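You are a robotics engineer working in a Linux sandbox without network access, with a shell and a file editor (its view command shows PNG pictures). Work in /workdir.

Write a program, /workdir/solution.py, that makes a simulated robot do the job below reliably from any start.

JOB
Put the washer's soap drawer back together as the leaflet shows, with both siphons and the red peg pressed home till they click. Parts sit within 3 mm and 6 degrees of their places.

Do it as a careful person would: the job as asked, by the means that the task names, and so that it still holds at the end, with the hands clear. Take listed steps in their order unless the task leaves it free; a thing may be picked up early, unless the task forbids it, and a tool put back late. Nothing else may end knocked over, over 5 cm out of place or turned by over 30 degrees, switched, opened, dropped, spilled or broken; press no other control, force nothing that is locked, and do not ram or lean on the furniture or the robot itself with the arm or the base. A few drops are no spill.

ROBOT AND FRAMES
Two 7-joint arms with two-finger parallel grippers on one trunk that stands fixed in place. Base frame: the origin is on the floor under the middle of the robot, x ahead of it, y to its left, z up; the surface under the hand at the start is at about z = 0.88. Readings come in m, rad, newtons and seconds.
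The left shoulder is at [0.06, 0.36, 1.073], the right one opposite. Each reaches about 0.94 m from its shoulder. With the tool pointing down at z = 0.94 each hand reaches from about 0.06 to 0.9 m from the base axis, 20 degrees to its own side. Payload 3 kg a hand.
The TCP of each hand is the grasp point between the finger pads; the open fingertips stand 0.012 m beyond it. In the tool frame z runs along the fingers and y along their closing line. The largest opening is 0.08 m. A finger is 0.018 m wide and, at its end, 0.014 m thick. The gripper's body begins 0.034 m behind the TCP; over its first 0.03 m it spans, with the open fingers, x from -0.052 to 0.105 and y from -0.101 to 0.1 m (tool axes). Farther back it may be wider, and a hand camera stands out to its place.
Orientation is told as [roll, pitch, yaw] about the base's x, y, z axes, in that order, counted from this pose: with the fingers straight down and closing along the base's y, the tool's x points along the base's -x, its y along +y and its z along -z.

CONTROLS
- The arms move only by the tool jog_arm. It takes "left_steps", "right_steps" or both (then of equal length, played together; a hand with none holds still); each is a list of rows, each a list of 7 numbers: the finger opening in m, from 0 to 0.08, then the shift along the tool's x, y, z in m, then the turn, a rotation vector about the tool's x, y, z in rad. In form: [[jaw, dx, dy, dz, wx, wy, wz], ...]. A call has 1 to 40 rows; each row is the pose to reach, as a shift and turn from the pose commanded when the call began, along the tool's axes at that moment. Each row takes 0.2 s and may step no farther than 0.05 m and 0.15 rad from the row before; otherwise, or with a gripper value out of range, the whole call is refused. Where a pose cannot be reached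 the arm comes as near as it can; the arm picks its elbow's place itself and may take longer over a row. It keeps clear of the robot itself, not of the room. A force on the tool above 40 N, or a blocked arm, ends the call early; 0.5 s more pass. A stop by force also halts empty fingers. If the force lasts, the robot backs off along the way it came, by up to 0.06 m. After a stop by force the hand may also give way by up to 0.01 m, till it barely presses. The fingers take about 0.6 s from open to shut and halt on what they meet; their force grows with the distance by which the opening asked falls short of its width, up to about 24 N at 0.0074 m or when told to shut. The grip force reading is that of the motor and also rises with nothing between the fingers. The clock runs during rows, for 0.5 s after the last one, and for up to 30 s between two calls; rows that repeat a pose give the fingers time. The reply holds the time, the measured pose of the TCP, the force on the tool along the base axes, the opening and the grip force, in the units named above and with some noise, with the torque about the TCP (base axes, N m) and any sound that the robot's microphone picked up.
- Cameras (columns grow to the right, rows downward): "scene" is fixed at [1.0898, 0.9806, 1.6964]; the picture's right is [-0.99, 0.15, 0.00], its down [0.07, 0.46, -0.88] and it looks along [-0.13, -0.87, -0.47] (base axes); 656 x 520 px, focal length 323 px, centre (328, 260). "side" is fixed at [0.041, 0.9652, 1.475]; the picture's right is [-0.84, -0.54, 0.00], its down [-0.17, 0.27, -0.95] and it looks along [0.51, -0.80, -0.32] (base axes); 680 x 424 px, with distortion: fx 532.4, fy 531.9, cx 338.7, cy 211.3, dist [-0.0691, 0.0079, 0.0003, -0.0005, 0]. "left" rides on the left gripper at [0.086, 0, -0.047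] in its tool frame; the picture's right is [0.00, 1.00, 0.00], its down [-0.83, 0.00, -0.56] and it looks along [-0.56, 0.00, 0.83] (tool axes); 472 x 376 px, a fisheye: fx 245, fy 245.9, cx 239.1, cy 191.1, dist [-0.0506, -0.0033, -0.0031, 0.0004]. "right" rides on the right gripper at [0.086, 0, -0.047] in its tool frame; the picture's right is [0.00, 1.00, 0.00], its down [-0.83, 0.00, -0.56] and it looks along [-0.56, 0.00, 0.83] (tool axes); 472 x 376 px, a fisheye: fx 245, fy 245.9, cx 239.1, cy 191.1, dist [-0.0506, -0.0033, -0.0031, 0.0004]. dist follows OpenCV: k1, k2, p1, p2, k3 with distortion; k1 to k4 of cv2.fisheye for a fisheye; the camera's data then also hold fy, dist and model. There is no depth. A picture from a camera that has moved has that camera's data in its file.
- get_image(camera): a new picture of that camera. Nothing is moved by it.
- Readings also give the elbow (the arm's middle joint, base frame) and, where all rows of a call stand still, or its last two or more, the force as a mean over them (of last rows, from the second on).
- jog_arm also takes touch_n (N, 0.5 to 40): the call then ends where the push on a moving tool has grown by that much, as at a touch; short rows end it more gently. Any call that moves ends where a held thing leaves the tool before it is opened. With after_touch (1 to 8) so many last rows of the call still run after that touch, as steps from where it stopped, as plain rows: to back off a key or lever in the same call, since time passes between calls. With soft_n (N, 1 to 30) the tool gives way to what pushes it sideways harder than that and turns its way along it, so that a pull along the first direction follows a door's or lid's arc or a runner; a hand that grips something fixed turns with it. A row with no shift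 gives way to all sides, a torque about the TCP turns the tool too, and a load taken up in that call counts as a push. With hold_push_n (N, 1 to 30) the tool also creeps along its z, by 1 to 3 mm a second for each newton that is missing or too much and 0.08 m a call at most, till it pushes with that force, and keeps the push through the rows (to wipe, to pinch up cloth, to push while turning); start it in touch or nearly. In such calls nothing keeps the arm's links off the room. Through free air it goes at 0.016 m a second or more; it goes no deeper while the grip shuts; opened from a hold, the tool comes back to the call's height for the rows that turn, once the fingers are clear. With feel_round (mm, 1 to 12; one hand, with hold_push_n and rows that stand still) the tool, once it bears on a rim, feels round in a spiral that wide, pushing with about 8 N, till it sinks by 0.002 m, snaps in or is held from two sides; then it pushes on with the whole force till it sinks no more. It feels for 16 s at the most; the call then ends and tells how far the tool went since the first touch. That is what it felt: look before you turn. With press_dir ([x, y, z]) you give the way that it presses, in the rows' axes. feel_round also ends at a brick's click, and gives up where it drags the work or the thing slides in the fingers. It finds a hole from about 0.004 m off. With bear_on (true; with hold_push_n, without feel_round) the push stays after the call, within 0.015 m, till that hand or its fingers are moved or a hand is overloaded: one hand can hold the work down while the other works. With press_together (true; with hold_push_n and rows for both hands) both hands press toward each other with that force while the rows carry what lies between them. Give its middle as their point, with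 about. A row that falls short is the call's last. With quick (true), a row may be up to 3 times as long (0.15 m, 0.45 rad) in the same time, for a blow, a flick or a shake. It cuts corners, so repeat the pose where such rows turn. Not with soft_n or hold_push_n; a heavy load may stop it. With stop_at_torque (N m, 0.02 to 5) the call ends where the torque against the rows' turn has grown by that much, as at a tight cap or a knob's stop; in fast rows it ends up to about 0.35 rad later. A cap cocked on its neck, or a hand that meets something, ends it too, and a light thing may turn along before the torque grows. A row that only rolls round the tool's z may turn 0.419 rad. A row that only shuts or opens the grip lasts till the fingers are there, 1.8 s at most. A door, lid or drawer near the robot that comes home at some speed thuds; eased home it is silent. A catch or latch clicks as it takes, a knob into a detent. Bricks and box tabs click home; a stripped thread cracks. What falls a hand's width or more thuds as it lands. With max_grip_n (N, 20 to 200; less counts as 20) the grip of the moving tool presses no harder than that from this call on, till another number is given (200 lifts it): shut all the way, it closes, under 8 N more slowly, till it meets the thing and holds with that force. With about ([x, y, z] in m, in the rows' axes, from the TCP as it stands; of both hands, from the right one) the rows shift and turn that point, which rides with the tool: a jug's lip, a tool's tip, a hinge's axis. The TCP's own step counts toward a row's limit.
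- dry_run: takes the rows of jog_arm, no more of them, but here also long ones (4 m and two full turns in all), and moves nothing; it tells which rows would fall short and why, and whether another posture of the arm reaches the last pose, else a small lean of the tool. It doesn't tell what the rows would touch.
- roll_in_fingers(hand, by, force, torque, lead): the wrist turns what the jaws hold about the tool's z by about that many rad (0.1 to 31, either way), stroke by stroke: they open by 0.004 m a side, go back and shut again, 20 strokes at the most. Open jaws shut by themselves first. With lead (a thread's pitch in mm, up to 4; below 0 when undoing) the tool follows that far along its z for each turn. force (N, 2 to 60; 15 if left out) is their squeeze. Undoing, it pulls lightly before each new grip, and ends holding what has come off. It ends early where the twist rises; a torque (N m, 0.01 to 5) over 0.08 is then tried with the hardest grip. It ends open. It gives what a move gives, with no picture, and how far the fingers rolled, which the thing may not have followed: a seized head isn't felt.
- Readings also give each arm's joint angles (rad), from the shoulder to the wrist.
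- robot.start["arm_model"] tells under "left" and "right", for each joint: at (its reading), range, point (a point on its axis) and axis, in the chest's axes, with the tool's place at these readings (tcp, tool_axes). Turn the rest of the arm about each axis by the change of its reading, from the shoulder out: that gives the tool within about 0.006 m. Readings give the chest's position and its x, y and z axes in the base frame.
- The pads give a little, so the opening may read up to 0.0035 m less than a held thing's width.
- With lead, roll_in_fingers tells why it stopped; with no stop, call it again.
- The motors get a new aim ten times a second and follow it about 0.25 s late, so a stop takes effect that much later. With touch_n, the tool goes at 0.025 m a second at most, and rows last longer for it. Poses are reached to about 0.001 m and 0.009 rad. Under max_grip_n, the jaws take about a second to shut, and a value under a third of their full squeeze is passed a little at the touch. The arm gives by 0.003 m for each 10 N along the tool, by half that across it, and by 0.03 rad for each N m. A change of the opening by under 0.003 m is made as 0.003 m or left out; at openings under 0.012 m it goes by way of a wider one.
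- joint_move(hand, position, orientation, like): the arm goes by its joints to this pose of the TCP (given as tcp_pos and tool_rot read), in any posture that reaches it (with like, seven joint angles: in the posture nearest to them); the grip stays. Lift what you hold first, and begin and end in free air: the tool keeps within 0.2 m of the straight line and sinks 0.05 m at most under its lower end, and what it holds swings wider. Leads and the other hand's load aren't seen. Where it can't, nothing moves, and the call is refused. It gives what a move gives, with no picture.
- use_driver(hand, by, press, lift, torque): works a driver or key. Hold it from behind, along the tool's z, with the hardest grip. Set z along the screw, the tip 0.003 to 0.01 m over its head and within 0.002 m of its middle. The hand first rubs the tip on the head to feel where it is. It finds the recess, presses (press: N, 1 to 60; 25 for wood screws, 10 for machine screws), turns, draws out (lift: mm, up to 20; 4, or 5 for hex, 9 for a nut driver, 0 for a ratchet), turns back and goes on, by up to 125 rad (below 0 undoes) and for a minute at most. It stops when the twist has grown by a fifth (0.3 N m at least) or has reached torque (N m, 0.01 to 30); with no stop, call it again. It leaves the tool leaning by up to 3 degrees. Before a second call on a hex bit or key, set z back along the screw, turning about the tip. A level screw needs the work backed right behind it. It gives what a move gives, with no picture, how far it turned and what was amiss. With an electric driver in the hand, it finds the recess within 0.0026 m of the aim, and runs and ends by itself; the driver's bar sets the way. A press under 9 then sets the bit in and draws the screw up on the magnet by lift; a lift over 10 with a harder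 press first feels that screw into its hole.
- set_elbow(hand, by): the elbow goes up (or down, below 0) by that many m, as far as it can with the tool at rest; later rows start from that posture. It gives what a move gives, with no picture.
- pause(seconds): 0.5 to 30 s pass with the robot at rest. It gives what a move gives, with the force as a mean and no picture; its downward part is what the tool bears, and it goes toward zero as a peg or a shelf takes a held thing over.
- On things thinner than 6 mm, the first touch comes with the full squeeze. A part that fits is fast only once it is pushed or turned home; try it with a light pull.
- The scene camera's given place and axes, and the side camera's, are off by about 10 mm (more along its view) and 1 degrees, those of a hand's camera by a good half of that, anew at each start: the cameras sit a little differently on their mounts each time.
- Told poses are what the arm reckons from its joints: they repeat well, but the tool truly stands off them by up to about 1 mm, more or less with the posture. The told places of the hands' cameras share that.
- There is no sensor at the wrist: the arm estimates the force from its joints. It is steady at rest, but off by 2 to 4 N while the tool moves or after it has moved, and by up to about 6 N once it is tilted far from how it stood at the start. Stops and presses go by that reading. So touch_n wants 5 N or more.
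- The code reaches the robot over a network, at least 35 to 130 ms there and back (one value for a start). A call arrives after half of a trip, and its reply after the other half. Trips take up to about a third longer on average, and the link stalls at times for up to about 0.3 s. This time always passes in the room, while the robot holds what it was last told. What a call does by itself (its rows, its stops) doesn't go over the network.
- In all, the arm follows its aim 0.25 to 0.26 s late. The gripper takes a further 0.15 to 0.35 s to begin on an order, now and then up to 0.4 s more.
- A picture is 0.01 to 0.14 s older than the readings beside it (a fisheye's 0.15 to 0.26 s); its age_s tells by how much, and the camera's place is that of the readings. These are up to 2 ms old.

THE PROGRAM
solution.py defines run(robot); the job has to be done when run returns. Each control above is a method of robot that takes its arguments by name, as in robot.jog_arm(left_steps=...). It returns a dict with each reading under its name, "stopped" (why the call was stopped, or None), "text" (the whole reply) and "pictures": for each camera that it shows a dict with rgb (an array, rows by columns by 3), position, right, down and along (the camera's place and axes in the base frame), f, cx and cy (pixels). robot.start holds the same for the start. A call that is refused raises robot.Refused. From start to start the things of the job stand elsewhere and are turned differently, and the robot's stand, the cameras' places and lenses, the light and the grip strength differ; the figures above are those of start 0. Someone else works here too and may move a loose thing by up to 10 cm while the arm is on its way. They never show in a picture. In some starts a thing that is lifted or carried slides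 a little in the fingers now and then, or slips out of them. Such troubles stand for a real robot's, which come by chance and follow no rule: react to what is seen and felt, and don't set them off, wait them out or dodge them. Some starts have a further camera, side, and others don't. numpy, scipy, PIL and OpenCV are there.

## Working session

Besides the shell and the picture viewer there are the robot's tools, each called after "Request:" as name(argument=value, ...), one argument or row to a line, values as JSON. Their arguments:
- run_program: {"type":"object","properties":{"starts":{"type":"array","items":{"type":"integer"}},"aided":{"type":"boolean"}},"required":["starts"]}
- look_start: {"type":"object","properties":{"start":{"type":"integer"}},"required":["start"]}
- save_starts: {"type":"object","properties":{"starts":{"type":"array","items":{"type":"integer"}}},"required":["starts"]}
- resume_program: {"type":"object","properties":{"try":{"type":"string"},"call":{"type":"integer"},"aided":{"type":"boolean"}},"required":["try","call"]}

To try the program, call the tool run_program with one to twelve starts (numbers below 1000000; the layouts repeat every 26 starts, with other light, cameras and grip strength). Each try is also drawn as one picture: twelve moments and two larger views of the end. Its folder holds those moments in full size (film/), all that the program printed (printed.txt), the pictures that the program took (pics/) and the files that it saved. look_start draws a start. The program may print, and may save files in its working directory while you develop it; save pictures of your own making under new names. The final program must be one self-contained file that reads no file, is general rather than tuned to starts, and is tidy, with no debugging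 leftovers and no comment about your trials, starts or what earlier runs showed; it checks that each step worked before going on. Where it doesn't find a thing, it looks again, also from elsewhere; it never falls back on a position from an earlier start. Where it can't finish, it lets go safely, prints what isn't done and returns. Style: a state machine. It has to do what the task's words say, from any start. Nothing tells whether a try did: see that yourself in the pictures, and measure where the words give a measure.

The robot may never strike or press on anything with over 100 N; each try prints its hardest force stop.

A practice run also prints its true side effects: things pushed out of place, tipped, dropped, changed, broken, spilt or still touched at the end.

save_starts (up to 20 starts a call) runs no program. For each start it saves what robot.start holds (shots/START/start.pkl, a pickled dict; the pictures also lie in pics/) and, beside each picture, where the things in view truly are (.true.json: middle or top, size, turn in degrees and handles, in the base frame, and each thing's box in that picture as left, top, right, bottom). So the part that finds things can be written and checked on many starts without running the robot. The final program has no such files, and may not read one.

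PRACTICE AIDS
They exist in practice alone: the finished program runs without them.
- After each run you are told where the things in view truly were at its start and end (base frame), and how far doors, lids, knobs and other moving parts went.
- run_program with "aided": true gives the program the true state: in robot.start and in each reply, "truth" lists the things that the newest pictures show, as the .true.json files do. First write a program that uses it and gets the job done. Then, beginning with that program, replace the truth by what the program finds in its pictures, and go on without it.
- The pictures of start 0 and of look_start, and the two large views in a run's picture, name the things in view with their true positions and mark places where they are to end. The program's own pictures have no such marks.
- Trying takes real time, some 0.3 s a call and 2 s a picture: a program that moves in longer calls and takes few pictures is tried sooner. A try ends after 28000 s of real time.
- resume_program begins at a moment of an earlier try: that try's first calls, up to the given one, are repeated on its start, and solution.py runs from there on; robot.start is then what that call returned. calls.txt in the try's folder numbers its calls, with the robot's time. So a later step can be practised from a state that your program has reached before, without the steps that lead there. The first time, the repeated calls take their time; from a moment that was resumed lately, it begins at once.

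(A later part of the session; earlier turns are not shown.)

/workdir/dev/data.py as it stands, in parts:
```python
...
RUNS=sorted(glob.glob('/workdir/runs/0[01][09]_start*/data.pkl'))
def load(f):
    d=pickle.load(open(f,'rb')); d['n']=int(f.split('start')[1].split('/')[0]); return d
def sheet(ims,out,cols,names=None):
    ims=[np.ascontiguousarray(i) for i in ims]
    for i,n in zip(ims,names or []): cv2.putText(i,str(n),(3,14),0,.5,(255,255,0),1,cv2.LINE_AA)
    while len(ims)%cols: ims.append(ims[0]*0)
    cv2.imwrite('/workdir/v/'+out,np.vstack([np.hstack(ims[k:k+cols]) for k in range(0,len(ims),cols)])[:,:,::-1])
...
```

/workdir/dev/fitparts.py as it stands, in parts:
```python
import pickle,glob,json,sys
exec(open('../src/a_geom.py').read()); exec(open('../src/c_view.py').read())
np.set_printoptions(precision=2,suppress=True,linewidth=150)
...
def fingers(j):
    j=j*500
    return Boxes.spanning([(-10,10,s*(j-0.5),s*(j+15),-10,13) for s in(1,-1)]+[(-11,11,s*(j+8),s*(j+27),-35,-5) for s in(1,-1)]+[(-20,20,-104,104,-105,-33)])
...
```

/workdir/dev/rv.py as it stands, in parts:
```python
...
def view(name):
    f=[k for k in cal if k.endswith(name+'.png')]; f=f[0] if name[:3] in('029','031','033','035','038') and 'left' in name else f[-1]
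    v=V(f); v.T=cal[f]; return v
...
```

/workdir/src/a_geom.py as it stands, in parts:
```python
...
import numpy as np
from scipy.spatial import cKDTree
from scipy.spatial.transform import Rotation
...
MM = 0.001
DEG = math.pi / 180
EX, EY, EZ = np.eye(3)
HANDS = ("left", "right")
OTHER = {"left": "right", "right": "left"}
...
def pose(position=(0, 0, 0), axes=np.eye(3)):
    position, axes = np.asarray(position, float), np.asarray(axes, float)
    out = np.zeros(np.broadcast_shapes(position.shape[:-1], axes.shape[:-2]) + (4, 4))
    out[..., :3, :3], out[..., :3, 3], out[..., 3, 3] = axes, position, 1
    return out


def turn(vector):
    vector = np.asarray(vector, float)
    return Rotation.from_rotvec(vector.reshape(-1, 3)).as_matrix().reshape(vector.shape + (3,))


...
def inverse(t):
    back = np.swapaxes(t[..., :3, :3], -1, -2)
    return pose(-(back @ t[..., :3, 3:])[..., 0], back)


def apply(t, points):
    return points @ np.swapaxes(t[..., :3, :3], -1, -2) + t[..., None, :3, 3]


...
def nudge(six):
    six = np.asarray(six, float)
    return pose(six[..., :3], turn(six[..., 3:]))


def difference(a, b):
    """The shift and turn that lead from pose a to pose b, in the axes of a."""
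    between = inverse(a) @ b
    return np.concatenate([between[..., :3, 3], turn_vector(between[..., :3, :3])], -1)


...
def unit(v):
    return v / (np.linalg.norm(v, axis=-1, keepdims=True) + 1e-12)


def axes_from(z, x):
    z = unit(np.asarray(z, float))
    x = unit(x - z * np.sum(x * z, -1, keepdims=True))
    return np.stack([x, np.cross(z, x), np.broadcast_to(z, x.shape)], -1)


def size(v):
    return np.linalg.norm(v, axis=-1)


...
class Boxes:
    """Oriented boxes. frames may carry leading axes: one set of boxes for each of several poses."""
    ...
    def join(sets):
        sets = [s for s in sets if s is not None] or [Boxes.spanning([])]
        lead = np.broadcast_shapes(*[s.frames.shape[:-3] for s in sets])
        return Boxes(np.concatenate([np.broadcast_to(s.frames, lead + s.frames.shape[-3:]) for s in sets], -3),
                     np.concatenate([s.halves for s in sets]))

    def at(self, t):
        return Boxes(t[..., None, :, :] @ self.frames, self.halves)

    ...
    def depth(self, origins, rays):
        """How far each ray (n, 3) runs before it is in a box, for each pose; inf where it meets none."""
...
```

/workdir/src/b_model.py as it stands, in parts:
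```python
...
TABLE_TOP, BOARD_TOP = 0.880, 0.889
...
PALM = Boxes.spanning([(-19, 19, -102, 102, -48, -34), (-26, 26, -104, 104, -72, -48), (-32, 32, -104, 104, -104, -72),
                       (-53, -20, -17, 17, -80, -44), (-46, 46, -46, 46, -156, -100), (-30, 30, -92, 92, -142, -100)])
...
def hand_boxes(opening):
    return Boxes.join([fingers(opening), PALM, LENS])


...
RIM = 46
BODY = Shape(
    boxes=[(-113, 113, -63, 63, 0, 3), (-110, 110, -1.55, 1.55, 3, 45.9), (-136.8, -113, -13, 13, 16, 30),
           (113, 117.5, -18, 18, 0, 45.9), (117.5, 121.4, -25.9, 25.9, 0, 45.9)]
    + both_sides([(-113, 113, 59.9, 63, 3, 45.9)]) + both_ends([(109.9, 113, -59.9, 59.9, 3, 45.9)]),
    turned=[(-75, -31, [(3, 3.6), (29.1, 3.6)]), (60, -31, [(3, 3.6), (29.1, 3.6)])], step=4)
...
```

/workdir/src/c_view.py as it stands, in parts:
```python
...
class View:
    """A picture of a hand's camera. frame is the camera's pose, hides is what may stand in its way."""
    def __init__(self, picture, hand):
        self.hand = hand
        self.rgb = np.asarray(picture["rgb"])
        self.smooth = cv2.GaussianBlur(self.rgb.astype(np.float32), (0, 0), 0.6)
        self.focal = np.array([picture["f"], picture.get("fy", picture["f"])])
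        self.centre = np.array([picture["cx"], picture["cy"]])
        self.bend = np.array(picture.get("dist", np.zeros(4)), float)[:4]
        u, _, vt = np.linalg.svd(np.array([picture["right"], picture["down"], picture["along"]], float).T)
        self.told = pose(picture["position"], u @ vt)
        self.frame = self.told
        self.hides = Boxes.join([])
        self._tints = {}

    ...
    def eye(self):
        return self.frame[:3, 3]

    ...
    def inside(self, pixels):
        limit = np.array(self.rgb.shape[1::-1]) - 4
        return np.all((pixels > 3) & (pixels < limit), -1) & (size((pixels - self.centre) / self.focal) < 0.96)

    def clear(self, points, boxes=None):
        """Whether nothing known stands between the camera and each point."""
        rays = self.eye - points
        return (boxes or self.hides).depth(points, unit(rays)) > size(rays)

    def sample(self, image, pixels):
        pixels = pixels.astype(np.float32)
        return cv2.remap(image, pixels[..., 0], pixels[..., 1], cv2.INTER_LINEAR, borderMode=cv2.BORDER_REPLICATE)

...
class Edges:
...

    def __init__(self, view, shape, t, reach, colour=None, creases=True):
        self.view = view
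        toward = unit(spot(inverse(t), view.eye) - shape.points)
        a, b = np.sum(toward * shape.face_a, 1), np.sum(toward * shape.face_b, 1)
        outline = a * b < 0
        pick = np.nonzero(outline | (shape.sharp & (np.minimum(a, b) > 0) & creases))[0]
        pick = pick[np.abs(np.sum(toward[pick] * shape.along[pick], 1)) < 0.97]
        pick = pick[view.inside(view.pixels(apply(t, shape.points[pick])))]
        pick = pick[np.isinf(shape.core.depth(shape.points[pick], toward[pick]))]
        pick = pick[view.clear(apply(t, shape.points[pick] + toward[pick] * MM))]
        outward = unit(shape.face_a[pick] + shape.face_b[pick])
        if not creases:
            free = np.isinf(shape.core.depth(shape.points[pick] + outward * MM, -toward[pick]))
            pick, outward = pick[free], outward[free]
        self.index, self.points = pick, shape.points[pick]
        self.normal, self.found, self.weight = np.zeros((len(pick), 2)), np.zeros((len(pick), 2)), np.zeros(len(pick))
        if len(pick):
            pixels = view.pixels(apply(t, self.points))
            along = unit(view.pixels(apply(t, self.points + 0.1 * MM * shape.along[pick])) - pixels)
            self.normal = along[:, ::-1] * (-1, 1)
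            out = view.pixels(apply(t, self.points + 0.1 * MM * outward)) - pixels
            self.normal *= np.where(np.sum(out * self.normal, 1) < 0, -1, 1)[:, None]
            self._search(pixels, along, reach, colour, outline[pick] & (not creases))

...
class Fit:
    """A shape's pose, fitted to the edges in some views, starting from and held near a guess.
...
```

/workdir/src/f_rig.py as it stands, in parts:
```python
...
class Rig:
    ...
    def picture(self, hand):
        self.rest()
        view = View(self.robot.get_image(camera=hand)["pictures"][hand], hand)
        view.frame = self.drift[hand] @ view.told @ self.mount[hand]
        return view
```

```bash
cd /workdir; cat src/f_rig.py dev/collect.py dev/data.py
```

```text
# ---------------------------------------------------------------------------
# The robot's controls
# ---------------------------------------------------------------------------

class Setback(Exception):
    """A step did not go as planned; the job looks at things anew and tries again."""


class Rig:
    """Moves and pictures in terms of poses.

    mount corrects where each camera sits on its hand. drift corrects where a hand truly is, as its
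    last picture of the drawer showed; it holds until the arm next goes elsewhere.
    """

    def __init__(self, robot):
        self.robot, self.reply = robot, robot.start
        self.arms = {hand: Arm(robot.start, hand) for hand in HANDS}
        self.order = {hand: WIDE_OPEN for hand in HANDS}
        self.mount = {hand: np.eye(4) for hand in HANDS}
        self.drift = {hand: np.eye(4) for hand in HANDS}

    def told(self, hand):
        axes = Rotation.from_euler("xyz", self.reply[hand + "_tool_rot"]).as_matrix() @ TOOL_DOWN
        return pose(self.reply[hand + "_tcp_pos"], axes)

    def tool(self, hand):
        return self.drift[hand] @ self.told(hand)

    def joints(self, hand):
        return np.array(self.reply[hand + "_joint angles"])

    def opening(self, hand):
        return self.reply[hand + "_gripper_width"]

    def force(self, hand):
        return np.array(self.reply[hand + "_contact_force"])

    def _call(self, control, **arguments):
        try:
            self.reply = control(**arguments)
        except self.robot.Refused as refusal:
            raise Setback(f"the robot refused a move: {refusal}")
        return self.reply["stopped"]

    def rows(self, hand, steps, **options):
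        """Runs rows of shifts and turns along the tool's axes. Returns why they stopped, if they did."""
        rows = [[float(self.order[hand])] + [float(value) for value in step] for step in steps]
        return self._call(self.robot.jog_arm, **{hand + "_steps": rows}, **options)

    def line(self, hand, goal, pace, **options):
        """Goes straight to the goal, by pace metres a row. Returns why it stopped, if it did."""
        stopped, left = None, 1
        while left and not stopped:
            whole = difference(self.tool(hand), goal)
            count = max(1, math.ceil(size(whole[:3]) / pace), math.ceil(size(whole[3:]) / min(5 * pace, 0.12)))
            shares = np.arange(1, min(count, 40) + 1) / count
            stopped = self.rows(hand, shares[:, None] * whole, **options)
            left = count - len(shares)
            if left and size(difference(self.tool(hand), goal)) > 0.9 * size(whole):
                break
        return stopped

    def slide(self, hand, goal, pace=0.02, **options):
        stopped = self.line(hand, goal, pace, **options)
        if stopped or not self.near(hand, goal, 3 * MM):
            raise Setback(f"the {hand} hand did not get through: {stopped or 'out of reach'}")

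    def near(self, hand, goal, within):
        miss = difference(self.tool(hand), goal)
        return size(miss[:3]) < within and size(miss[3:]) < 10 * within

    def grip(self, hand, opening):
        self.order[hand] = min(opening, WIDE_OPEN)
        self.rows(hand, np.zeros((1, 6)))
        self.rest()
        return self.opening(hand)

    def rest(self):
        self._call(self.robot.pause, seconds=0.5)

    def swing(self, hand, way, goal):
        """Goes by the joints through these postures, in pieces that bend little, and ends at the goal."""
        self.drift[hand] = np.eye(4)
        stops = []
        for a, b in zip(way, way[1:]):
            count = max(1, math.ceil(np.max(np.abs(b - a) * (1.2, 1.2, 1.2, 1.2, 1, 1, 0.4))))
            stops += [a + (b - a) * k / count for k in range(1, count + 1)]
        for q, tool in zip(stops, [*self.arms[hand].tool(np.array(stops))[:-1], goal]):
            angles = Rotation.from_matrix(tool[:3, :3] @ TOOL_DOWN).as_euler("xyz")
            stopped = self._call(self.robot.joint_move, hand=hand, position=tool[:3, 3].tolist(),
                                 orientation=angles.tolist(), like=q.tolist())
            if stopped or not self.near(hand, tool, 6 * MM):
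                raise Setback(f"the {hand} arm did not get through: {stopped or 'out of reach'}")

    def picture(self, hand):
        self.rest()
        view = View(self.robot.get_image(camera=hand)["pictures"][hand], hand)
        view.frame = self.drift[hand] @ view.told @ self.mount[hand]
        return view

import pickle, time
def run(robot):
    rig=Rig(robot); log=[]; rng=np.random.default_rng(3); truth={}
    def note(r):
        for t in r.get('truth',[]) if isinstance(r.get('truth'),list) else r.get('truth',{}).get('things',[]):
            truth.setdefault((t['name'],tuple(t.get('centre',())) if t['name']=='divider' else 0),t)
    note(robot.start)
    def shot(h,tag):
        rig.rest(); r=robot.get_image(camera=h); note(r)
        log.append(dict(tag=tag,hand=h,pic=r['pictures'][h],tools={k:rig.told(k) for k in HANDS},q={k:rig.joints(k) for k in HANDS},jaw={k:rig.opening(k) for k in HANDS}))
    side={'left':1,'right':-1}
    for h in HANDS:
        t=rig.tool(h); t[2,3]=1.28; rig.slide(h,t,.04)
    def go(h,tools,merit,room):
        o=OTHER[h]; fixed=Boxes.join([room,rig.arms[o].boxes(rig.joints(o)),hand_boxes(.08).at(rig.tool(o))])
        S=Space(rig.arms[h],hand_boxes(.08),fixed); ok=S.boxes.at(tools).gap(fixed)>.012
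        i=np.nonzero(ok)[0]; i=i[np.argsort(-merit[i])][:80]; q,ok=S.arm.postures_for(tools[i],3); ok&=S.gap(q)>.011
        cost=np.where(ok,-merit[i,None]+.2*S.arm.strain(q)+.03*size(q-rig.joints(h)),np.inf)
        for k in np.argsort(cost,None)[:5]:
            a,b=np.unravel_index(k,cost.shape)
            if np.isinf(cost[a,b]): break
            w=S.way(rig.joints(h),q[a,b])
            if w is not None:
                rig.swing(h,w,tools[i[a]]); return True
        print('no way',h); return False
    room=Boxes.spanning([(250,1500,-1500,1500,0,1200)])
    park=lambda h,room: go(h,pose([[.40,side[h]*.44,1.3]],TOOL_DOWN),np.zeros(1),room)
    for h in HANDS: park(h,room)
    for h in HANDS:
        go(h,pose([[.55,side[h]*.2,1.26]],TOOL_DOWN),np.zeros(1),room); shot(h,'survey')
    for h in HANDS: park(h,room)
    b=truth[('release peg',0)]; Rz=turn(EZ*b['yaw']*DEG); TB=pose(np.array(b['centre'][:2]+[.889])-Rz@[-.09,.115,0],Rz)
    room=Boxes.join([FURNITURE,Boxes.spanning([(-450,400,-200,200,-50,70),(-260,260,180,380,-10,285),(-900,900,-400,400,-100,0)])]).at(TB)
    def stances(aim,lo,hi,n=1500):
        axes=turn(rng.normal(size=(n,3))*(.3,.3,0))@turn(rng.uniform(-3.14,3.14,(n,1))*EZ)@TOOL_DOWN
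        ray=unit(np.stack([rng.uniform(-.15,.15,n),rng.uniform(-.35,-.1,n),np.ones(n)],1))*rng.uniform(lo,hi,(n,1))
        return pose(aim-(axes@apply(CAMERA,ray)[...,None])[...,0],axes)
    for h in HANDS:
        past=[]
        for k in range(5):
            T=stances(spot(TB,[0,0,.04]),.2,.26); down=unit(spot(T,CAMERA[:3,3])-TB[:3,3])[:,2]
            m=-4*np.maximum(.8-down,0)+np.min([size(turn_vector(T[:,:3,:3]@p[:3,:3].T)) for p in past]+[np.full(len(T),1.1)],0)
            if go(h,T,m,room): past.append(rig.tool(h)); shot(h,'cal')
        x=.23*np.sign((inverse(TB)@pose([.6,side[h],1]))[0,3])
        past=[]
        for k in range(3):
            aim=spot(TB,[x,.03,.02]); T=stances(aim,.22,.28); d=unit(spot(T,CAMERA[:3,3])-aim)
            m=-4*np.maximum(.75-d[:,2],0)+np.min([size(d-p) for p in past]+[np.full(len(T),.8)],0)
            if go(h,T,m,room): past.append(unit(spot(rig.tool(h),CAMERA[:3,3])-aim)); shot(h,'end')
        aim=spot(TB,[0,.25,.14]); T=stances(aim,.25,.33); T=pose(T[:,:3,3]-aim,T[:,:3,:3]); T=shifted(pose(axes=turn(TB[:3,0]*.7))@T,aim)
        if h=='left' and go(h,T,-unit(spot(T,CAMERA[:3,3])-aim)@TB[:3,1]*3,room): shot(h,'leaflet')
        park(h,room)
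    pickle.dump(dict(log=log,truth=list(truth.values()),TB=TB,start={k:v for k,v in robot.start.items() if k!='pictures'}),open('data.pkl','wb')); print('clock',rig.reply['clock'])
import pickle,time,json,glob,sys,os
for f in sorted(glob.glob('/workdir/src/*.py')): exec(compile(open(f).read(),f,'exec'))
np.set_printoptions(precision=2,suppress=True,linewidth=170)
RUNS=sorted(glob.glob('/workdir/runs/0[01][09]_start*/data.pkl'))
def load(f):
    d=pickle.load(open(f,'rb')); d['n']=int(f.split('start')[1].split('/')[0]); return d
def sheet(ims,out,cols,names=None):
    ims=[np.ascontiguousarray(i) for i in ims]
    for i,n in zip(ims,names or []): cv2.putText(i,str(n),(3,14),0,.5,(255,255,0),1,cv2.LINE_AA)
    while len(ims)%cols: ims.append(ims[0]*0)
    cv2.imwrite('/workdir/v/'+out,np.vstack([np.hstack(ims[k:k+cols]) for k in range(0,len(ims),cols)])[:,:,::-1])
def wire(im,proj,B,col,sc=1,off=(0,0)):
    for c in B.corners().reshape(-1,8,3):
        for i,j in[(0,1),(2,3),(4,5),(6,7),(0,2),(1,3),(4,6),(5,7),(0,4),(1,5),(2,6),(3,7)]:
            u=proj(c[i]+np.linspace(0,1,8)[:,None]*(c[j]-c[i]))-off; cv2.polylines(im,[np.round(((u+.5)*sc-.5)*8).astype(np.int32)],False,col,1,cv2.LINE_AA,3)
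```

View /workdir/start0/pics/000_scene.png

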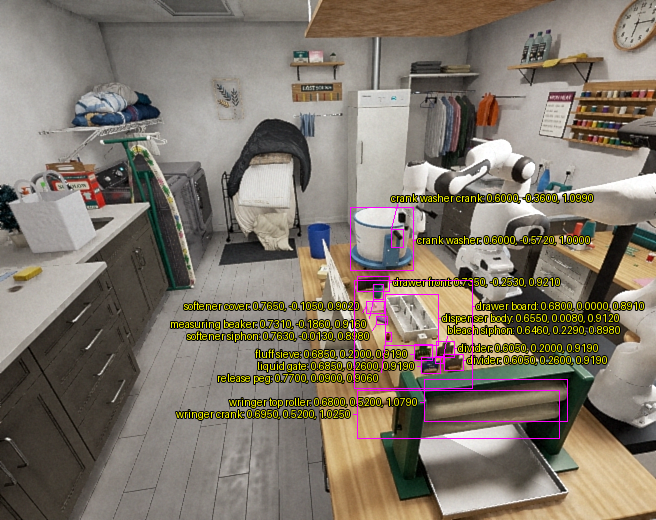

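```bash
cd /workdir/dev; cat > s1.py <<'E'
exec(open('data.py').read())
d=load(RUNS[1]); print(RUNS, d['n'])
for t in d['truth']: print(t)
L=d['log']; print([(e['tag'],e['hand']) for e in L]); print({k:v for k,v in L[0]['pic'].items() if k!='rgb'})
sheet([e['pic']['rgb'] for e in L[:12]],'a.png',4,[e['tag']+e['hand'] for e in L[:12]])
E
python s1.py | cut -c1-400
```

```text
['/workdir/runs/009_start1/data.pkl', '/workdir/runs/010_start10/data.pkl', '/workdir/runs/010_start15/data.pkl', '/workdir/runs/010_start16/data.pkl', '/workdir/runs/010_start19/data.pkl', '/workdir/runs/010_start21/data.pkl', '/workdir/runs/010_start22/data.pkl', '/workdir/runs/010_start25/data.pkl', '/workdir/runs/010_start3/data.pkl', '/workdir/runs/010_start4/data.pkl', '/workdir/runs/010_sta
{'name': 'divider', 'centre': [0.655, 0.21, 0.919], 'size': [0.004, 0.057, 0.06], 'yaw': -90.0, 'tilt': 0, 'foot_top_z': [0.889, 0.949]}
{'name': 'divider', 'centre': [0.655, 0.15, 0.919], 'size': [0.004, 0.057, 0.06], 'yaw': -90.0, 'tilt': 0, 'foot_top_z': [0.889, 0.949]}
{'name': 'liquid gate', 'centre': [0.735, 0.21, 0.919], 'size': [0.004, 0.057, 0.06], 'yaw': -90.0, 'tilt': 0, 'foot_top_z': [0.889, 0.949]}
{'name': 'fluff sieve', 'centre': [0.735, 0.15, 0.919], 'size': [0.004, 0.057, 0.06], 'yaw': -90.0, 'tilt': 0, 'foot_top_z': [0.889, 0.949]}
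{'name': 'softener cover', 'centre': [0.734, -0.244, 0.902], 'size': [0.06, 0.063, 0.027], 'yaw': 171.0, 'tilt': 0, 'foot_top_z': [0.889, 0.916]}
{'name': 'measuring beaker', 'centre': [0.541, -0.055, 0.9], 'size': [0.042, 0.042, 0.055], 'yaw': 84.0, 'tilt': 87, 'foot_top_z': [0.87, 0.929]}
{'name': 'drawer front', 'centre': [0.719, -0.341, 0.921], 'size': [0.027, 0.144, 0.064], 'yaw': -87.0, 'tilt': 0, 'foot_top_z': [0.889, 0.953]}
{'name': 'softener siphon', 'centre': [0.676, 0.237, 0.898], 'size': [0.019, 0.019, 0.039], 'yaw': 162.0, 'tilt': 90, 'foot_top_z': [0.889, 0.908]}
{'name': 'bleach siphon', 'centre': [0.863, -0.053, 0.898], 'size': [0.019, 0.019, 0.039], 'yaw': 37.0, 'tilt': 90, 'foot_top_z': [0.889, 0.908]}
{'name': 'release peg', 'centre': [0.82, 0.04, 0.906], 'size': [0.018, 0.018, 0.035], 'yaw': -90.0, 'tilt': 180, 'foot_top_z': [0.889, 0.924]}
{'name': 'crank washer crank', 'centre': [0.65, -0.41, 1.099], 'handles': [[0.65, -0.395, 1.11]], 'moves': 'turns', 'axis': [0.0, 1.0, 0.0], 'pivot': [0.65, -0.44, 1.04], 'now': -0.0, 'shut_open': [0.0, 360.0]}
{'name': 'wringer top roller', 'centre': [0.73, 0.47, 1.079], 'moves': 'turns', 'axis': [1.0, 0.0, 0.0], 'pivot': [0.73, 0.47, 1.079], 'now': -0.0, 'shut_open': [0.0, 360.0]}
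{'name': 'wringer crank', 'centre': [0.746, 0.47, 1.025], 'handles': [[0.995, 0.47, 1.12]], 'moves': 'turns', 'axis': [1.0, 0.0, 0.0], 'pivot': [0.73, 0.47, 1.02], 'now': 0.0, 'shut_open': [0.0, 360.0]}
{'name': 'dispenser body', 'centre': [0.705, -0.042, 0.912], 'size': [0.258, 0.126, 0.046], 'yaw': -90.0, 'tilt': 0, 'foot_top_z': [0.889, 0.935]}
{'name': 'drawer board', 'centre': [0.73, -0.05, 0.891], 'size': [0.6, 0.27, 0.023], 'yaw': -90.0, 'tilt': 0, 'foot_top_z': [0.88, 0.903]}
{'name': 'crank washer', 'centre': [0.65, -0.623, 1.0], 'size': [0.355, 0.34, 0.241], 'yaw': 90.0, 'tilt': 0, 'foot_top_z': [0.88, 1.12]}
{'name': 'drawer leaflet', 'centre': [0.985, -0.06, 1.023], 'size': [0.42, 0.145, 0.287], 'yaw': -91.0, 'tilt': 0, 'foot_top_z': [0.88, 1.167]}
{'name': 'scrubbing brush', 'centre': [0.95, -0.35, 0.9], 'size': [0.14, 0.05, 0.04], 'yaw': -165.0, 'tilt': 0, 'foot_top_z': [0.88, 0.92]}
[('survey', 'left'), ('survey', 'right'), ('cal', 'left'), ('cal', 'left'), ('cal', 'left'), ('cal', 'left'), ('cal', 'left'), ('end', 'left'), ('end', 'left'), ('end', 'left'), ('leaflet', 'left'), ('cal', 'right'), ('cal', 'right'), ('cal', 'right'), ('cal', 'right'), ('cal', 'right'), ('end', 'right'), ('end', 'right'), ('end', 'right')]
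{'position': array([0.46, 0.2 , 1.31]), 'right': array([0., 1., 0.]), 'down': array([ 0.83, -0.  ,  0.56]), 'along': array([ 0.56, -0.  , -0.83]), 'f': 245.0, 'cx': 239.1, 'cy': 191.1, 'fy': 245.9, 'dist': array([-0.05, -0.  , -0.  ,  0.  ]), 'model': 'fisheye', 'age_s': 0.18}
```

View /workdir/v/a.png

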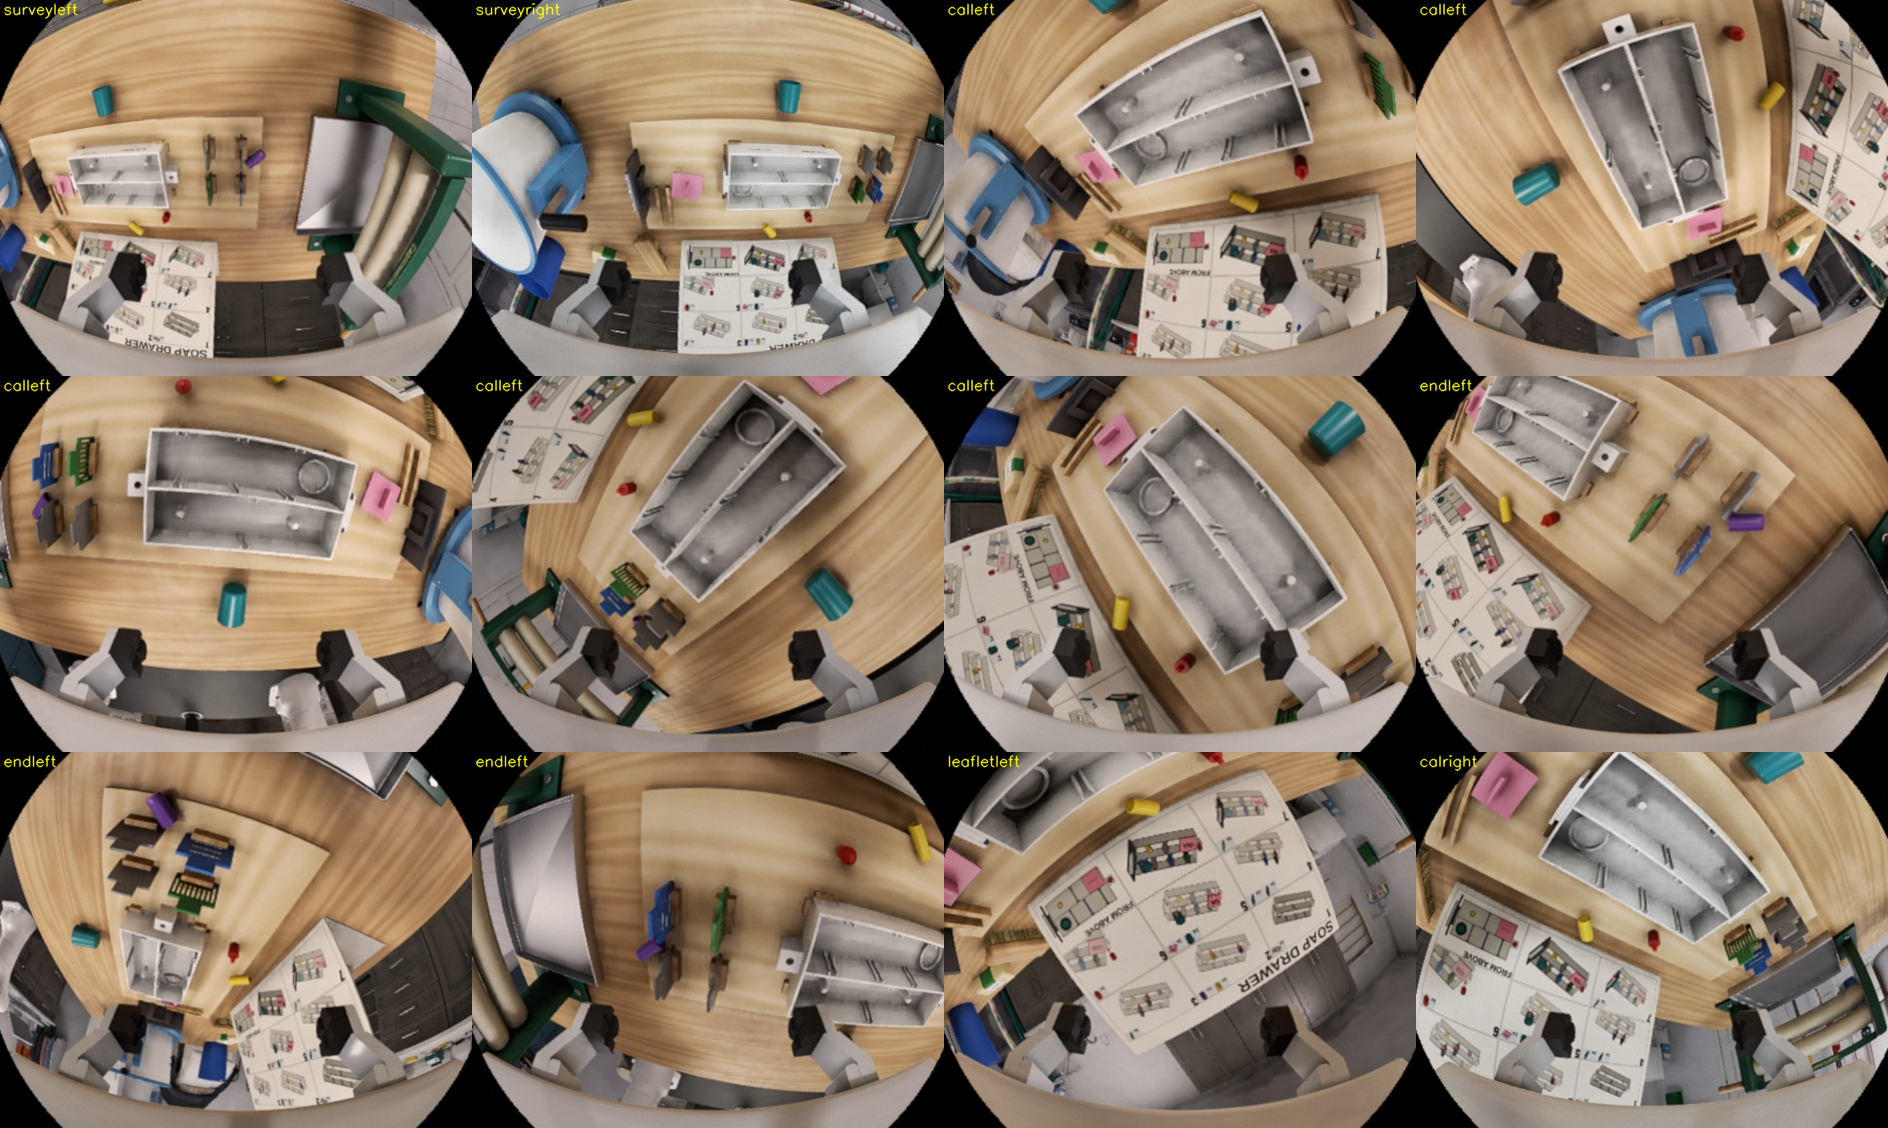

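```bash
cd /workdir; python - <<'E'
import re
s=open('src/c_view.py').read()
s=s.replace('''        self.hides = Boxes.join([])
''','''        self.hides = Boxes.join([])
''')
s=s.replace('''    def clear(self, points, boxes=None):
        """Whether nothing known stands between the camera and each point."""
        rays = self.eye - points
        return (boxes or self.hides).depth(points, unit(rays)) > size(rays)
''','''    def clear(self, points, others=None):
        """Whether neither the robot nor those other boxes stand between the camera and each point."""
        rays = self.eye - points
        return Boxes.join([self.hides, others]).depth(points, unit(rays)) > size(rays)
''')
s=s.replace('def __init__(self, view, shape, t, reach, colour=None, creases=True):','def __init__(self, view, shape, t, reach, others=None, colour=None, creases=True):')
s=s.replace('pick = pick[view.clear(apply(t, shape.points[pick] + toward[pick] * MM))]','pick = pick[view.clear(apply(t, shape.points[pick] + toward[pick] * MM), others)]')
open('src/c_view.py','w').write(s)
E
cat > src/d_find.py <<'E'


# ---------------------------------------------------------------------------
# Finding the drawer, and the cameras' places on the hands
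# ---------------------------------------------------------------------------

def drawer_guesses(view):
    """Places where the picture, laid flat at the height of the rim, shows a pale box on wood."""
    cell = 4 * MM
    x, y = np.meshgrid(np.arange(0.2, 1.15, cell), np.arange(-0.75, 0.75, cell))
    points = np.stack([x, y, np.full_like(x, BOARD_TOP + RIM * MM)], -1)
    pixels = view.pixels(points)
    seen = (view.inside(pixels) & view.clear(points.reshape(-1, 3)).reshape(x.shape)).astype(np.float32)
    red, _, blue = np.moveaxis(view.sample(view.smooth, pixels), -1, 0)
    pale = np.clip((0.2 - np.abs(red - blue) / (red + blue + 1)) / 0.15, 0, 1) * (red > 45) * seen
    wood = np.clip(((red - blue) / (red + blue + 1) - 0.05) / 0.15, 0, 1) * seen
    across = np.arange(-42, 43) * cell / MM
    found = []
    for yaw in np.arange(0, 180, 4) * DEG:
        u = np.abs(across * math.cos(yaw) + across[:, None] * math.sin(yaw))
        v = np.abs(across[:, None] * math.cos(yaw) - across * math.sin(yaw))
        beyond = np.maximum(u - 113, v - 63)
        inner, ring = [(mask / mask.sum()).astype(np.float32) for mask in (beyond < 0, (beyond > 0) & (beyond < 36))]
        score = cv2.filter2D(pale - wood, -1, inner) + cv2.filter2D(wood - pale, -1, ring)
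        best = np.unravel_index(score.argmax(), score.shape)
        found.append((score[best], x[best], y[best], yaw))
    return [pose([x, y, BOARD_TOP], turn(EZ * (yaw + flip)))
            for _, x, y, yaw in sorted(found, reverse=True)[:2] for flip in (0, math.pi)]


def find_drawer(view):
    """The best fit of the drawer in one picture."""
    fits = []
    for guess in drawer_guesses(view):
        for shift in itertools.product((-8 * MM, 0, 8 * MM), (-5 * MM, 5 * MM), (0,)):
            fits.append(Fit([view], BODY, guess @ pose(shift), (0.02, 0.02, 0.005, 0.015, 0.015, 0.1), reaches=(5, 3, 2, 1.5)))
    best = max(fits, key=lambda fit: fit.support)
    flipped = Fit([view], BODY, best.pose @ pose(axes=turn(EZ * math.pi)), (0.003,) * 3 + (0.01,) * 3, reaches=(2, 1.5))
    return max(best, flipped, key=lambda fit: fit.support)


class Calibration:
    """The drawer's pose and each camera's place on its hand, from all pictures of the drawer so far."""

    ARM_ERROR = np.array([0.5 * MM] * 3 + [0.0015] * 3)
    SPREAD = np.concatenate([[0.05, 0.05, 0.5 * MM, 0.001, 0.001, 0.3]] + [[0.004] * 3 + [0.01] * 3] * 2)

    def __init__(self, guess):
        self.level = pose([*guess[:2, 3], BOARD_TOP], axes_from(EZ, guess[:3, 0]))
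        self.values, self.sights = np.zeros(18), []

    def _poses(self, values):
        drawer, *mounts = nudge(values.reshape(3, 6))
        return self.level @ drawer, dict(zip(HANDS, mounts))

    @property
    def drawer(self):
        return self._poses(self.values)[0]

    @property
    def mounts(self):
        return self._poses(self.values)[1]

    def add(self, view, fit):
        doubt = np.linalg.inv(fit.knowledge + np.eye(6)) + np.diag(self.ARM_ERROR ** 2)
        self.sights.append((view.hand, view.told, inverse(view.frame) @ fit.pose, np.linalg.cholesky(np.linalg.inv(doubt)).T))
        self.values = least_squares(self._misses, self.values, loss="soft_l1", f_scale=2.5, x_scale=self.SPREAD).x

    def _misses(self, values):
        drawer, mounts = self._poses(values)
        return np.concatenate([values / self.SPREAD] + [weight @ difference(told @ mounts[hand] @ seen, drawer)
                                                        for hand, told, seen, weight in self.sights])
E
sed -i 's/^from scipy.spatial import cKDTree/from scipy.optimize import least_squares\nfrom scipy.spatial import cKDTree/' src/a_geom.py
cat >> dev/data.py <<'E'
def mkview(e):
    v=View(e['pic'],e['hand']); h=e['hand']; o=OTHER[h]
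    v.hides=Boxes.join([Boxes.join([fingers(e['jaw'][h]),PALM]).at(e['tools'][h]),hand_boxes(e['jaw'][o]).at(e['tools'][o])]); v.tag=e['tag']; return v
E
cat > dev/t_body.py <<'E'
exec(open('data.py').read())
for f in RUNS:
    d=load(f); V=[mkview(e) for e in d['log']]; out=[]
    for v in V[:2]:
        t0=time.time(); g=drawer_guesses(v); t1=time.time(); F=find_drawer(v); e=difference(d['TB'],F.pose)
        ge=min((difference(d['TB'],x) for x in g),key=lambda e:abs(e[5]))
        out.append(f"g{ge[:2]*1e3}{ge[5]/DEG:.0f} sup {F.support:.2f} n{F.count} {(e[:3]*1e3).round()} {e[5]/DEG:.1f} t{t1-t0:.1f}/{time.time()-t1:.1f}")
    print(d['n'],*out)
E
cd dev; python t_body.py
```

```text
1 g[-8. -7.]2 sup 0.78 n752 [-1. -0. -7.] 0.0 t0.3/0.8 g[-400.   21.]-86 sup 0.36 n622 [-393.    6.    3.] 90.8 t0.3/0.8
10 g[ -4. -13.]2 sup 0.72 n751 [  6.  -4. -12.] -0.7 t0.3/0.8 g[ 8. -5.]2 sup 0.76 n769 [  4.   7. -17.] 0.7 t0.3/0.8
15 g[ -0. -17.]2 sup 0.71 n750 [ -5. -15.  11.] 0.8 t0.3/0.8 g[ -4. -13.]-2 sup 0.72 n768 [  0. -13.   4.] -0.2 t0.3/0.8
16 g[-0.  3.]2 sup 0.62 n751 [-5.  4.  4.] 1.6 t0.3/0.8 g[ 4. -9.]2 sup 0.76 n718 [ 1. -3. -0.] -0.8 t0.3/0.8
19 g[-104.  217.]2 sup 0.48 n705 [-102.  215.    0.] 0.3 t0.3/0.8 g[-4. -3.]2 sup 0.90 n718 [-5. -5.  7.] 0.1 t0.3/0.8
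21 g[130. 281.]-2 sup 0.31 n604 [127. 279.  10.] 174.1 t0.3/0.7 g[-82. 289.]-2 sup 0.46 n619 [-74. 289.   3.] 175.2 t0.3/0.7
22 g[-2. -3.]2 sup 0.76 n752 [-2.  2. -2.] -0.5 t0.3/0.8 g[ 10. -11.]2 sup 0.73 n765 [ 2. -2. -9.] -0.1 t0.3/0.8
25 g[-74. 211.]2 sup 0.51 n713 [-62. 224.  -2.] -175.5 t0.3/0.7 g[-2. -1.]2 sup 0.75 n764 [-2. -1.  0.] 0.7 t0.3/0.8
3 g[ 2. -7.]2 sup 0.81 n752 [ 8. -2. -4.] -0.5 t0.3/0.8 g[ 6. -7.]2 sup 0.76 n764 [ -1.   4. -10.] 0.0 t0.3/0.8
4 g[  8. -13.]2 sup 0.69 n751 [ 3. -8.  5.] 0.2 t0.3/0.8 g[-8. -1.]-2 sup 0.68 n767 [-8. -0.  4.] 0.1 t0.3/0.7
5 g[-90. 203.]2 sup 0.52 n665 [-82. 209.  -0.] -178.4 t0.3/0.7 g[10. -5.]2 sup 0.66 n725 [ 10.   5. -10.] 0.5 t0.3/0.7
8 g[2. 1.]2 sup 0.83 n752 [ 2. -0.  5.] 0.4 t0.3/0.7 g[2. 9.]-2 sup 0.79 n764 [ 6. 10. -0.] -0.1 t0.3/0.8
9 g[ -6. -11.]2 sup 0.72 n753 [-0. -3. -8.] 0.1 t0.3/0.7 g[-2.  1.]2 sup 0.77 n764 [-1.  0.  2.] -0.0 t0.3/0.7
```

```bash
cd /workdir/dev; cat > s1.py <<'E'
exec(open('data.py').read())
ims=[]
for f in RUNS:
    d=load(f); V=[mkview(e) for e in d['log']]; o=[]
    for v in V[:2]:
        g=np.stack(np.meshgrid(np.arange(-.1,.1,.005),np.arange(-.05,.05,.005),[.04]),-1).reshape(-1,3)
        def col(P): 
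            c=v.sample(v.smooth,v.pixels(apply(d['TB'],P))[None])[0]; return np.median(c,0),np.percentile((c[:,0]-c[:,2])/(c[:,0]+c[:,2]+1),[20,80])
        a=col(g); b=col(g*(1,.2,0)+(0,-.09,0)); c=col(g*(1,.2,0)+(0,-.2,0))
        o.append(f"{a[0].round()}{a[1]} {b[1]} {c[1]}")
    print(d['n'],*o)
    if d['n'] in(21,1,19,25): ims+=[v.rgb for v in V[:2]]
sheet(ims,'a.png',4)
E
python s1.py
```

```text
1 [187. 182. 180.][0.02 0.02] [0.15 0.21] [0.21 0.24] [167. 174. 175.][-0.02 -0.02] [0.11 0.18] [0.16 0.18]
10 [180. 172. 165.][0.04 0.05] [0.19 0.26] [0.24 0.28] [175. 175. 174.][0.   0.01] [0.13 0.17] [0.2  0.24]
15 [147. 142. 131.][0.04 0.07] [0.21 0.28] [0.29 0.32] [159. 157. 154.][0.   0.03] [0.2  0.25] [0.25 0.28]
16 [189. 188. 178.][0.03 0.04] [0.14 0.17] [0.22 0.27] [181. 181. 171.][0.02 0.04] [0.15 0.23] [0.2  0.22]
19 [167. 167. 162.][0.01 0.02] [0.12 0.14] [0.19 0.22] [173. 173. 168.][0.01 0.02] [0.12 0.19] [0.17 0.2 ]
21 [169. 166. 165.][0.01 0.02] [0.01 0.02] [0.11 0.13] [130. 128. 124.][0.01 0.03] [0.02 0.03] [0.11 0.15]
22 [154. 150. 138.][0.04 0.07] [0.21 0.33] [0.28 0.32] [160. 154. 141.][0.05 0.08] [0.22 0.33] [0.29 0.31]
25 [141. 148. 153.][-0.04 -0.03] [0.1  0.16] [0.18 0.21] [148. 150. 152.][-0.01  0.  ] [0.12 0.18] [0.21 0.23]
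3 [180. 183. 176.][0.01 0.02] [0.14 0.2 ] [0.2  0.22] [177. 173. 166.][0.03 0.04] [0.15 0.19] [0.22 0.24]
4 [162. 155. 136.][0.05 0.1 ] [0.21 0.29] [0.3  0.33] [167. 166. 150.][0.03 0.07] [0.17 0.23] [0.26 0.29]
5 [178. 201. 213.][-0.09 -0.09] [0.03 0.07] [0.11 0.14] [201. 197. 198.][0.01 0.01] [0.12 0.16] [0.2  0.22]
8 [183. 179. 166.][0.04 0.06] [0.18 0.23] [0.25 0.29] [159. 162. 157.][0.   0.02] [0.13 0.16] [0.21 0.24]
9 [158. 154. 151.][0.02 0.03] [0.15 0.23] [0.22 0.26] [196. 192. 188.][0.01 0.03] [0.14 0.19] [0.21 0.24]
```

View /workdir/v/a.png

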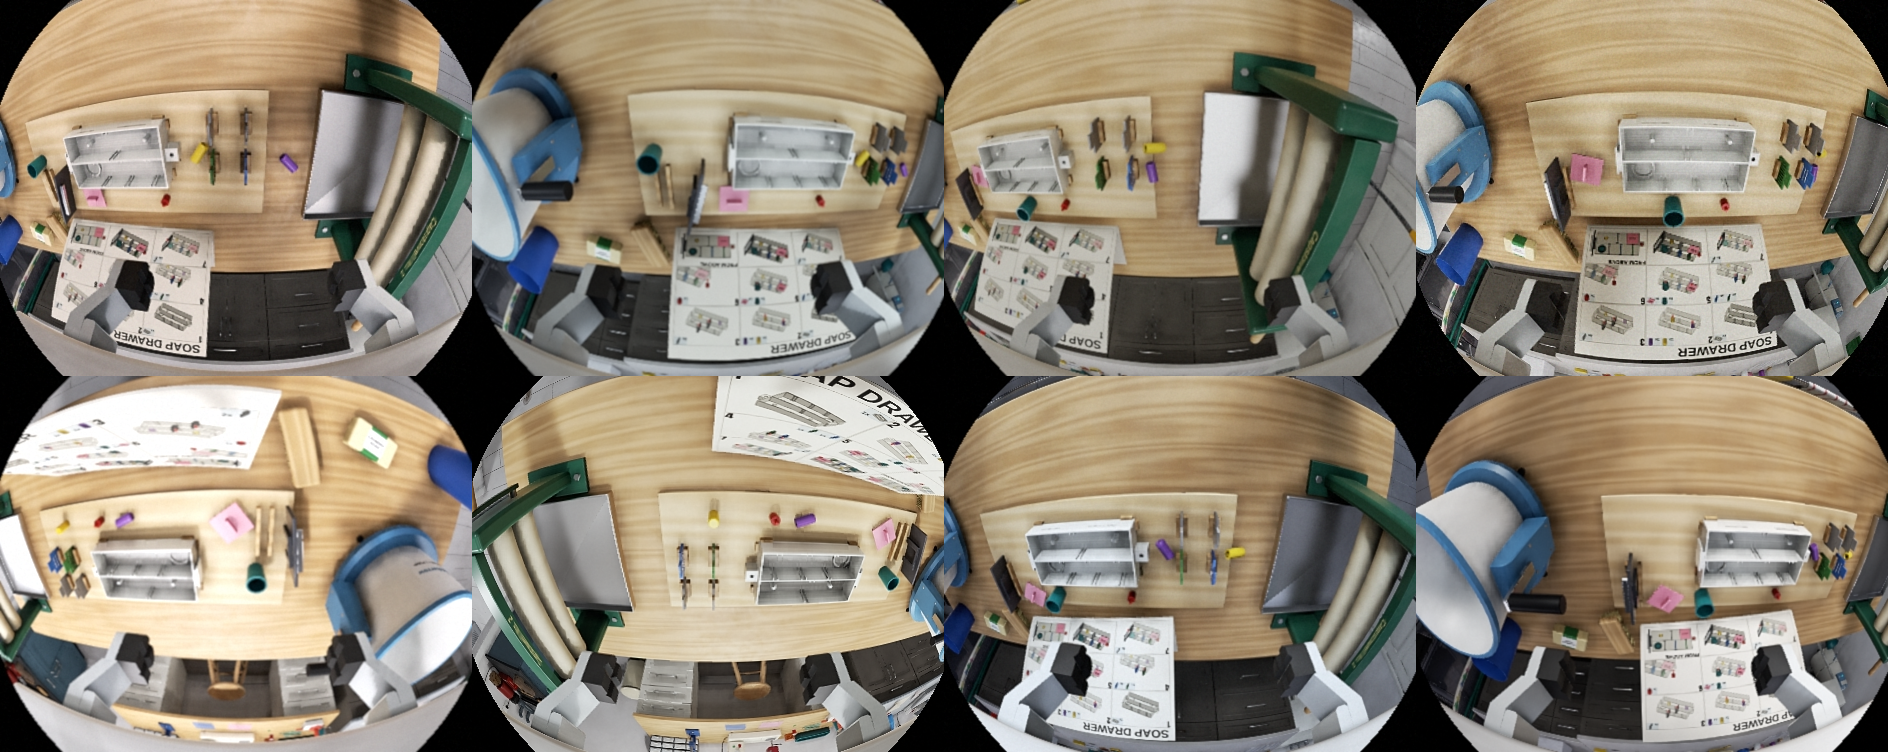

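```bash
cd /workdir; python - <<'E'
s=open('src/d_find.py').read()
a=s.index('def drawer_guesses'); b=s.index('class Calibration')
s=s[:a]+'''def drawer_guesses(view):
    """Places where the picture, laid flat at the height of the rim, shows a pale box with wood all round."""
    cell = 5 * MM
    x, y = np.meshgrid(np.arange(0.2, 1.15, cell), np.arange(-0.75, 0.75, cell))
    points = np.stack([x, y, np.full_like(x, BOARD_TOP + RIM * MM)], -1)
    pixels = view.pixels(points)
    seen = (view.inside(pixels) & view.clear(points.reshape(-1, 3)).reshape(x.shape)).astype(np.float32)
    red, _, blue = np.moveaxis(view.sample(view.smooth, pixels), -1, 0)
    warmth = (red - blue) / (red + blue + 1)
    wood = np.median(warmth[(seen > 0) & (x < 0.8)])
    warmth = np.where(red + blue > 70, np.abs(warmth - wood + 0.2), 0.1).clip(0, 0.2).astype(np.float32)

    def mean(mask):
        mask = (mask / mask.sum()).astype(np.float32)
        share = cv2.filter2D(seen, -1, mask)
        return np.where(share > 0.5, cv2.filter2D(warmth * seen, -1, mask) / (share + 1e-6), np.nan)

    across = np.arange(-36, 37) * cell / MM
    yaws, scores = np.arange(0, 180, 5) * DEG, []
    for yaw in yaws:
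        u = across * math.cos(yaw) + across[:, None] * math.sin(yaw)
        v = across[:, None] * math.cos(yaw) - across * math.sin(yaw)
        beyond = np.maximum(np.abs(u) - 113, np.abs(v) - 63)
        sides = [mean((beyond > 0) & (beyond < 50) & side) for side in (u > 113, u < -113, v > 63, v < -63)]
        scores.append(np.min(sides, 0) + np.mean(sides, 0) - 3 * mean(beyond < 0))
    scores, guesses = np.nan_to_num(np.array(scores), nan=-1), []
    for _ in range(3):
        k, *best = np.unravel_index(scores.argmax(), scores.shape)
        place = np.array([x[tuple(best)], y[tuple(best)], BOARD_TOP])
        guesses += [pose(place, turn(EZ * (yaws[k] + flip))) for flip in (0, math.pi)]
        scores[:, np.hypot(x - place[0], y - place[1]) < 0.05] = -1
    return guesses


def fit_drawer(view, guess, doubt):
    """The best fit of the drawer in one picture, from starting points up to `doubt` away from the guess."""
    shifts = itertools.product((-doubt, 0, doubt), (-doubt, 0, doubt), (0,))
    spread = (0.02, 0.02, 0.008, 0.015, 0.015, 0.1)
    return max((Fit([view], BODY, guess @ pose(shift), spread, reaches=(5, 3, 2, 1.5)) for shift in shifts),
               key=lambda fit: fit.support)


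def find_drawer(view):
    best = max((fit_drawer(view, guess, 9 * MM) for guess in drawer_guesses(view)), key=lambda fit: fit.support)
    return max(best, fit_drawer(view, best.pose @ pose(axes=turn(EZ * math.pi)), 3 * MM), key=lambda fit: fit.support)


'''+s[b:]
open('src/d_find.py','w').write(s)
E
cd dev; python t_body.py
```

```text
1 g[-5. -5.]-0 sup 0.74 n752 [ 0.  1. -9.] 0.3 t0.8/2.1 g[ -0. -10.]-0 sup 0.74 n769 [-0. -4. -2.] 0.5 t0.8/2.1
10 g[ -0. -15.]-0 sup 0.70 n751 [  7.  -4. -13.] -0.5 t0.8/2.2 g[-430.   60.]5 sup 0.77 n769 [  3.   7. -17.] 0.5 t0.8/2.2
15 g[ -0. -20.]-0 sup 0.72 n751 [ -5. -15.  11.] 0.9 t0.8/2.1 g[ -0. -20.]-5 sup 0.72 n767 [  0. -13.   4.] -0.2 t0.8/2.1
16 g[-0.  5.]-0 sup 0.63 n751 [-6.  4.  6.] 1.4 t0.8/2.0 g[ 600. -130.]-0 sup 0.63 n694 [ 1. -2. -1.] 179.4 t0.8/1.9
19 g[10.  0.]-0 sup 0.70 n751 [7. 3. 2.] -0.4 t0.8/2.0 g[595. -95.]-0 sup 0.87 n717 [-5. -5.  7.] 0.1 t0.8/2.0
21 g[5. 5.]0 sup 0.68 n737 [ -4.  -9. -16.] -0.4 t0.8/1.9 g[ 5. -5.]0 sup 0.81 n711 [ 4. -1.  6.] 0.2 t0.8/1.9
22 g[ -0. -10.]-0 sup 0.76 n752 [-2.  2. -2.] -0.5 t0.8/2.1 g[ 10. -10.]-0 sup 0.73 n763 [ 2. -1. -9.] -0.1 t0.8/2.0
25 g[  5. -15.]-5 sup 0.69 n752 [ 3. -2.  1.] -0.4 t0.8/2.1 g[ -0. -10.]-5 sup 0.74 n764 [-2. -1. -0.] 0.5 t0.8/2.0
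3 g[10. -5.]-0 sup 0.78 n751 [ 8. -3. -4.] -0.2 t0.8/2.0 g[ 5. -5.]-0 sup 0.78 n764 [ -1.   4. -10.] 0.1 t0.8/2.0
4 g[-100.  200.]-0 sup 0.70 n751 [ 3. -8.  6.] 0.4 t0.8/2.0 g[-10. -10.]-5 sup 0.66 n767 [-7. -1.  5.] -0.2 t0.8/2.0
5 g[ 5. -5.]-0 sup 0.74 n751 [ 7.  4. -2.] 0.5 t0.8/2.0 g[ 650. -115.]-0 sup 0.65 n724 [10.  4. -7.] -0.4 t0.8/2.0
8 g[10.  0.]-0 sup 0.83 n751 [ 2. -0.  5.] 0.4 t0.8/2.1 g[10. 10.]-0 sup 0.79 n764 [ 6. 10. -0.] -0.1 t0.8/2.1
9 g[ -5. -15.]-0 sup 0.72 n752 [-1. -3. -6.] 0.5 t0.8/2.2 g[-0.  0.]-0 sup 0.73 n765 [-0. -0.  4.] -0.1 t0.8/2.2
```

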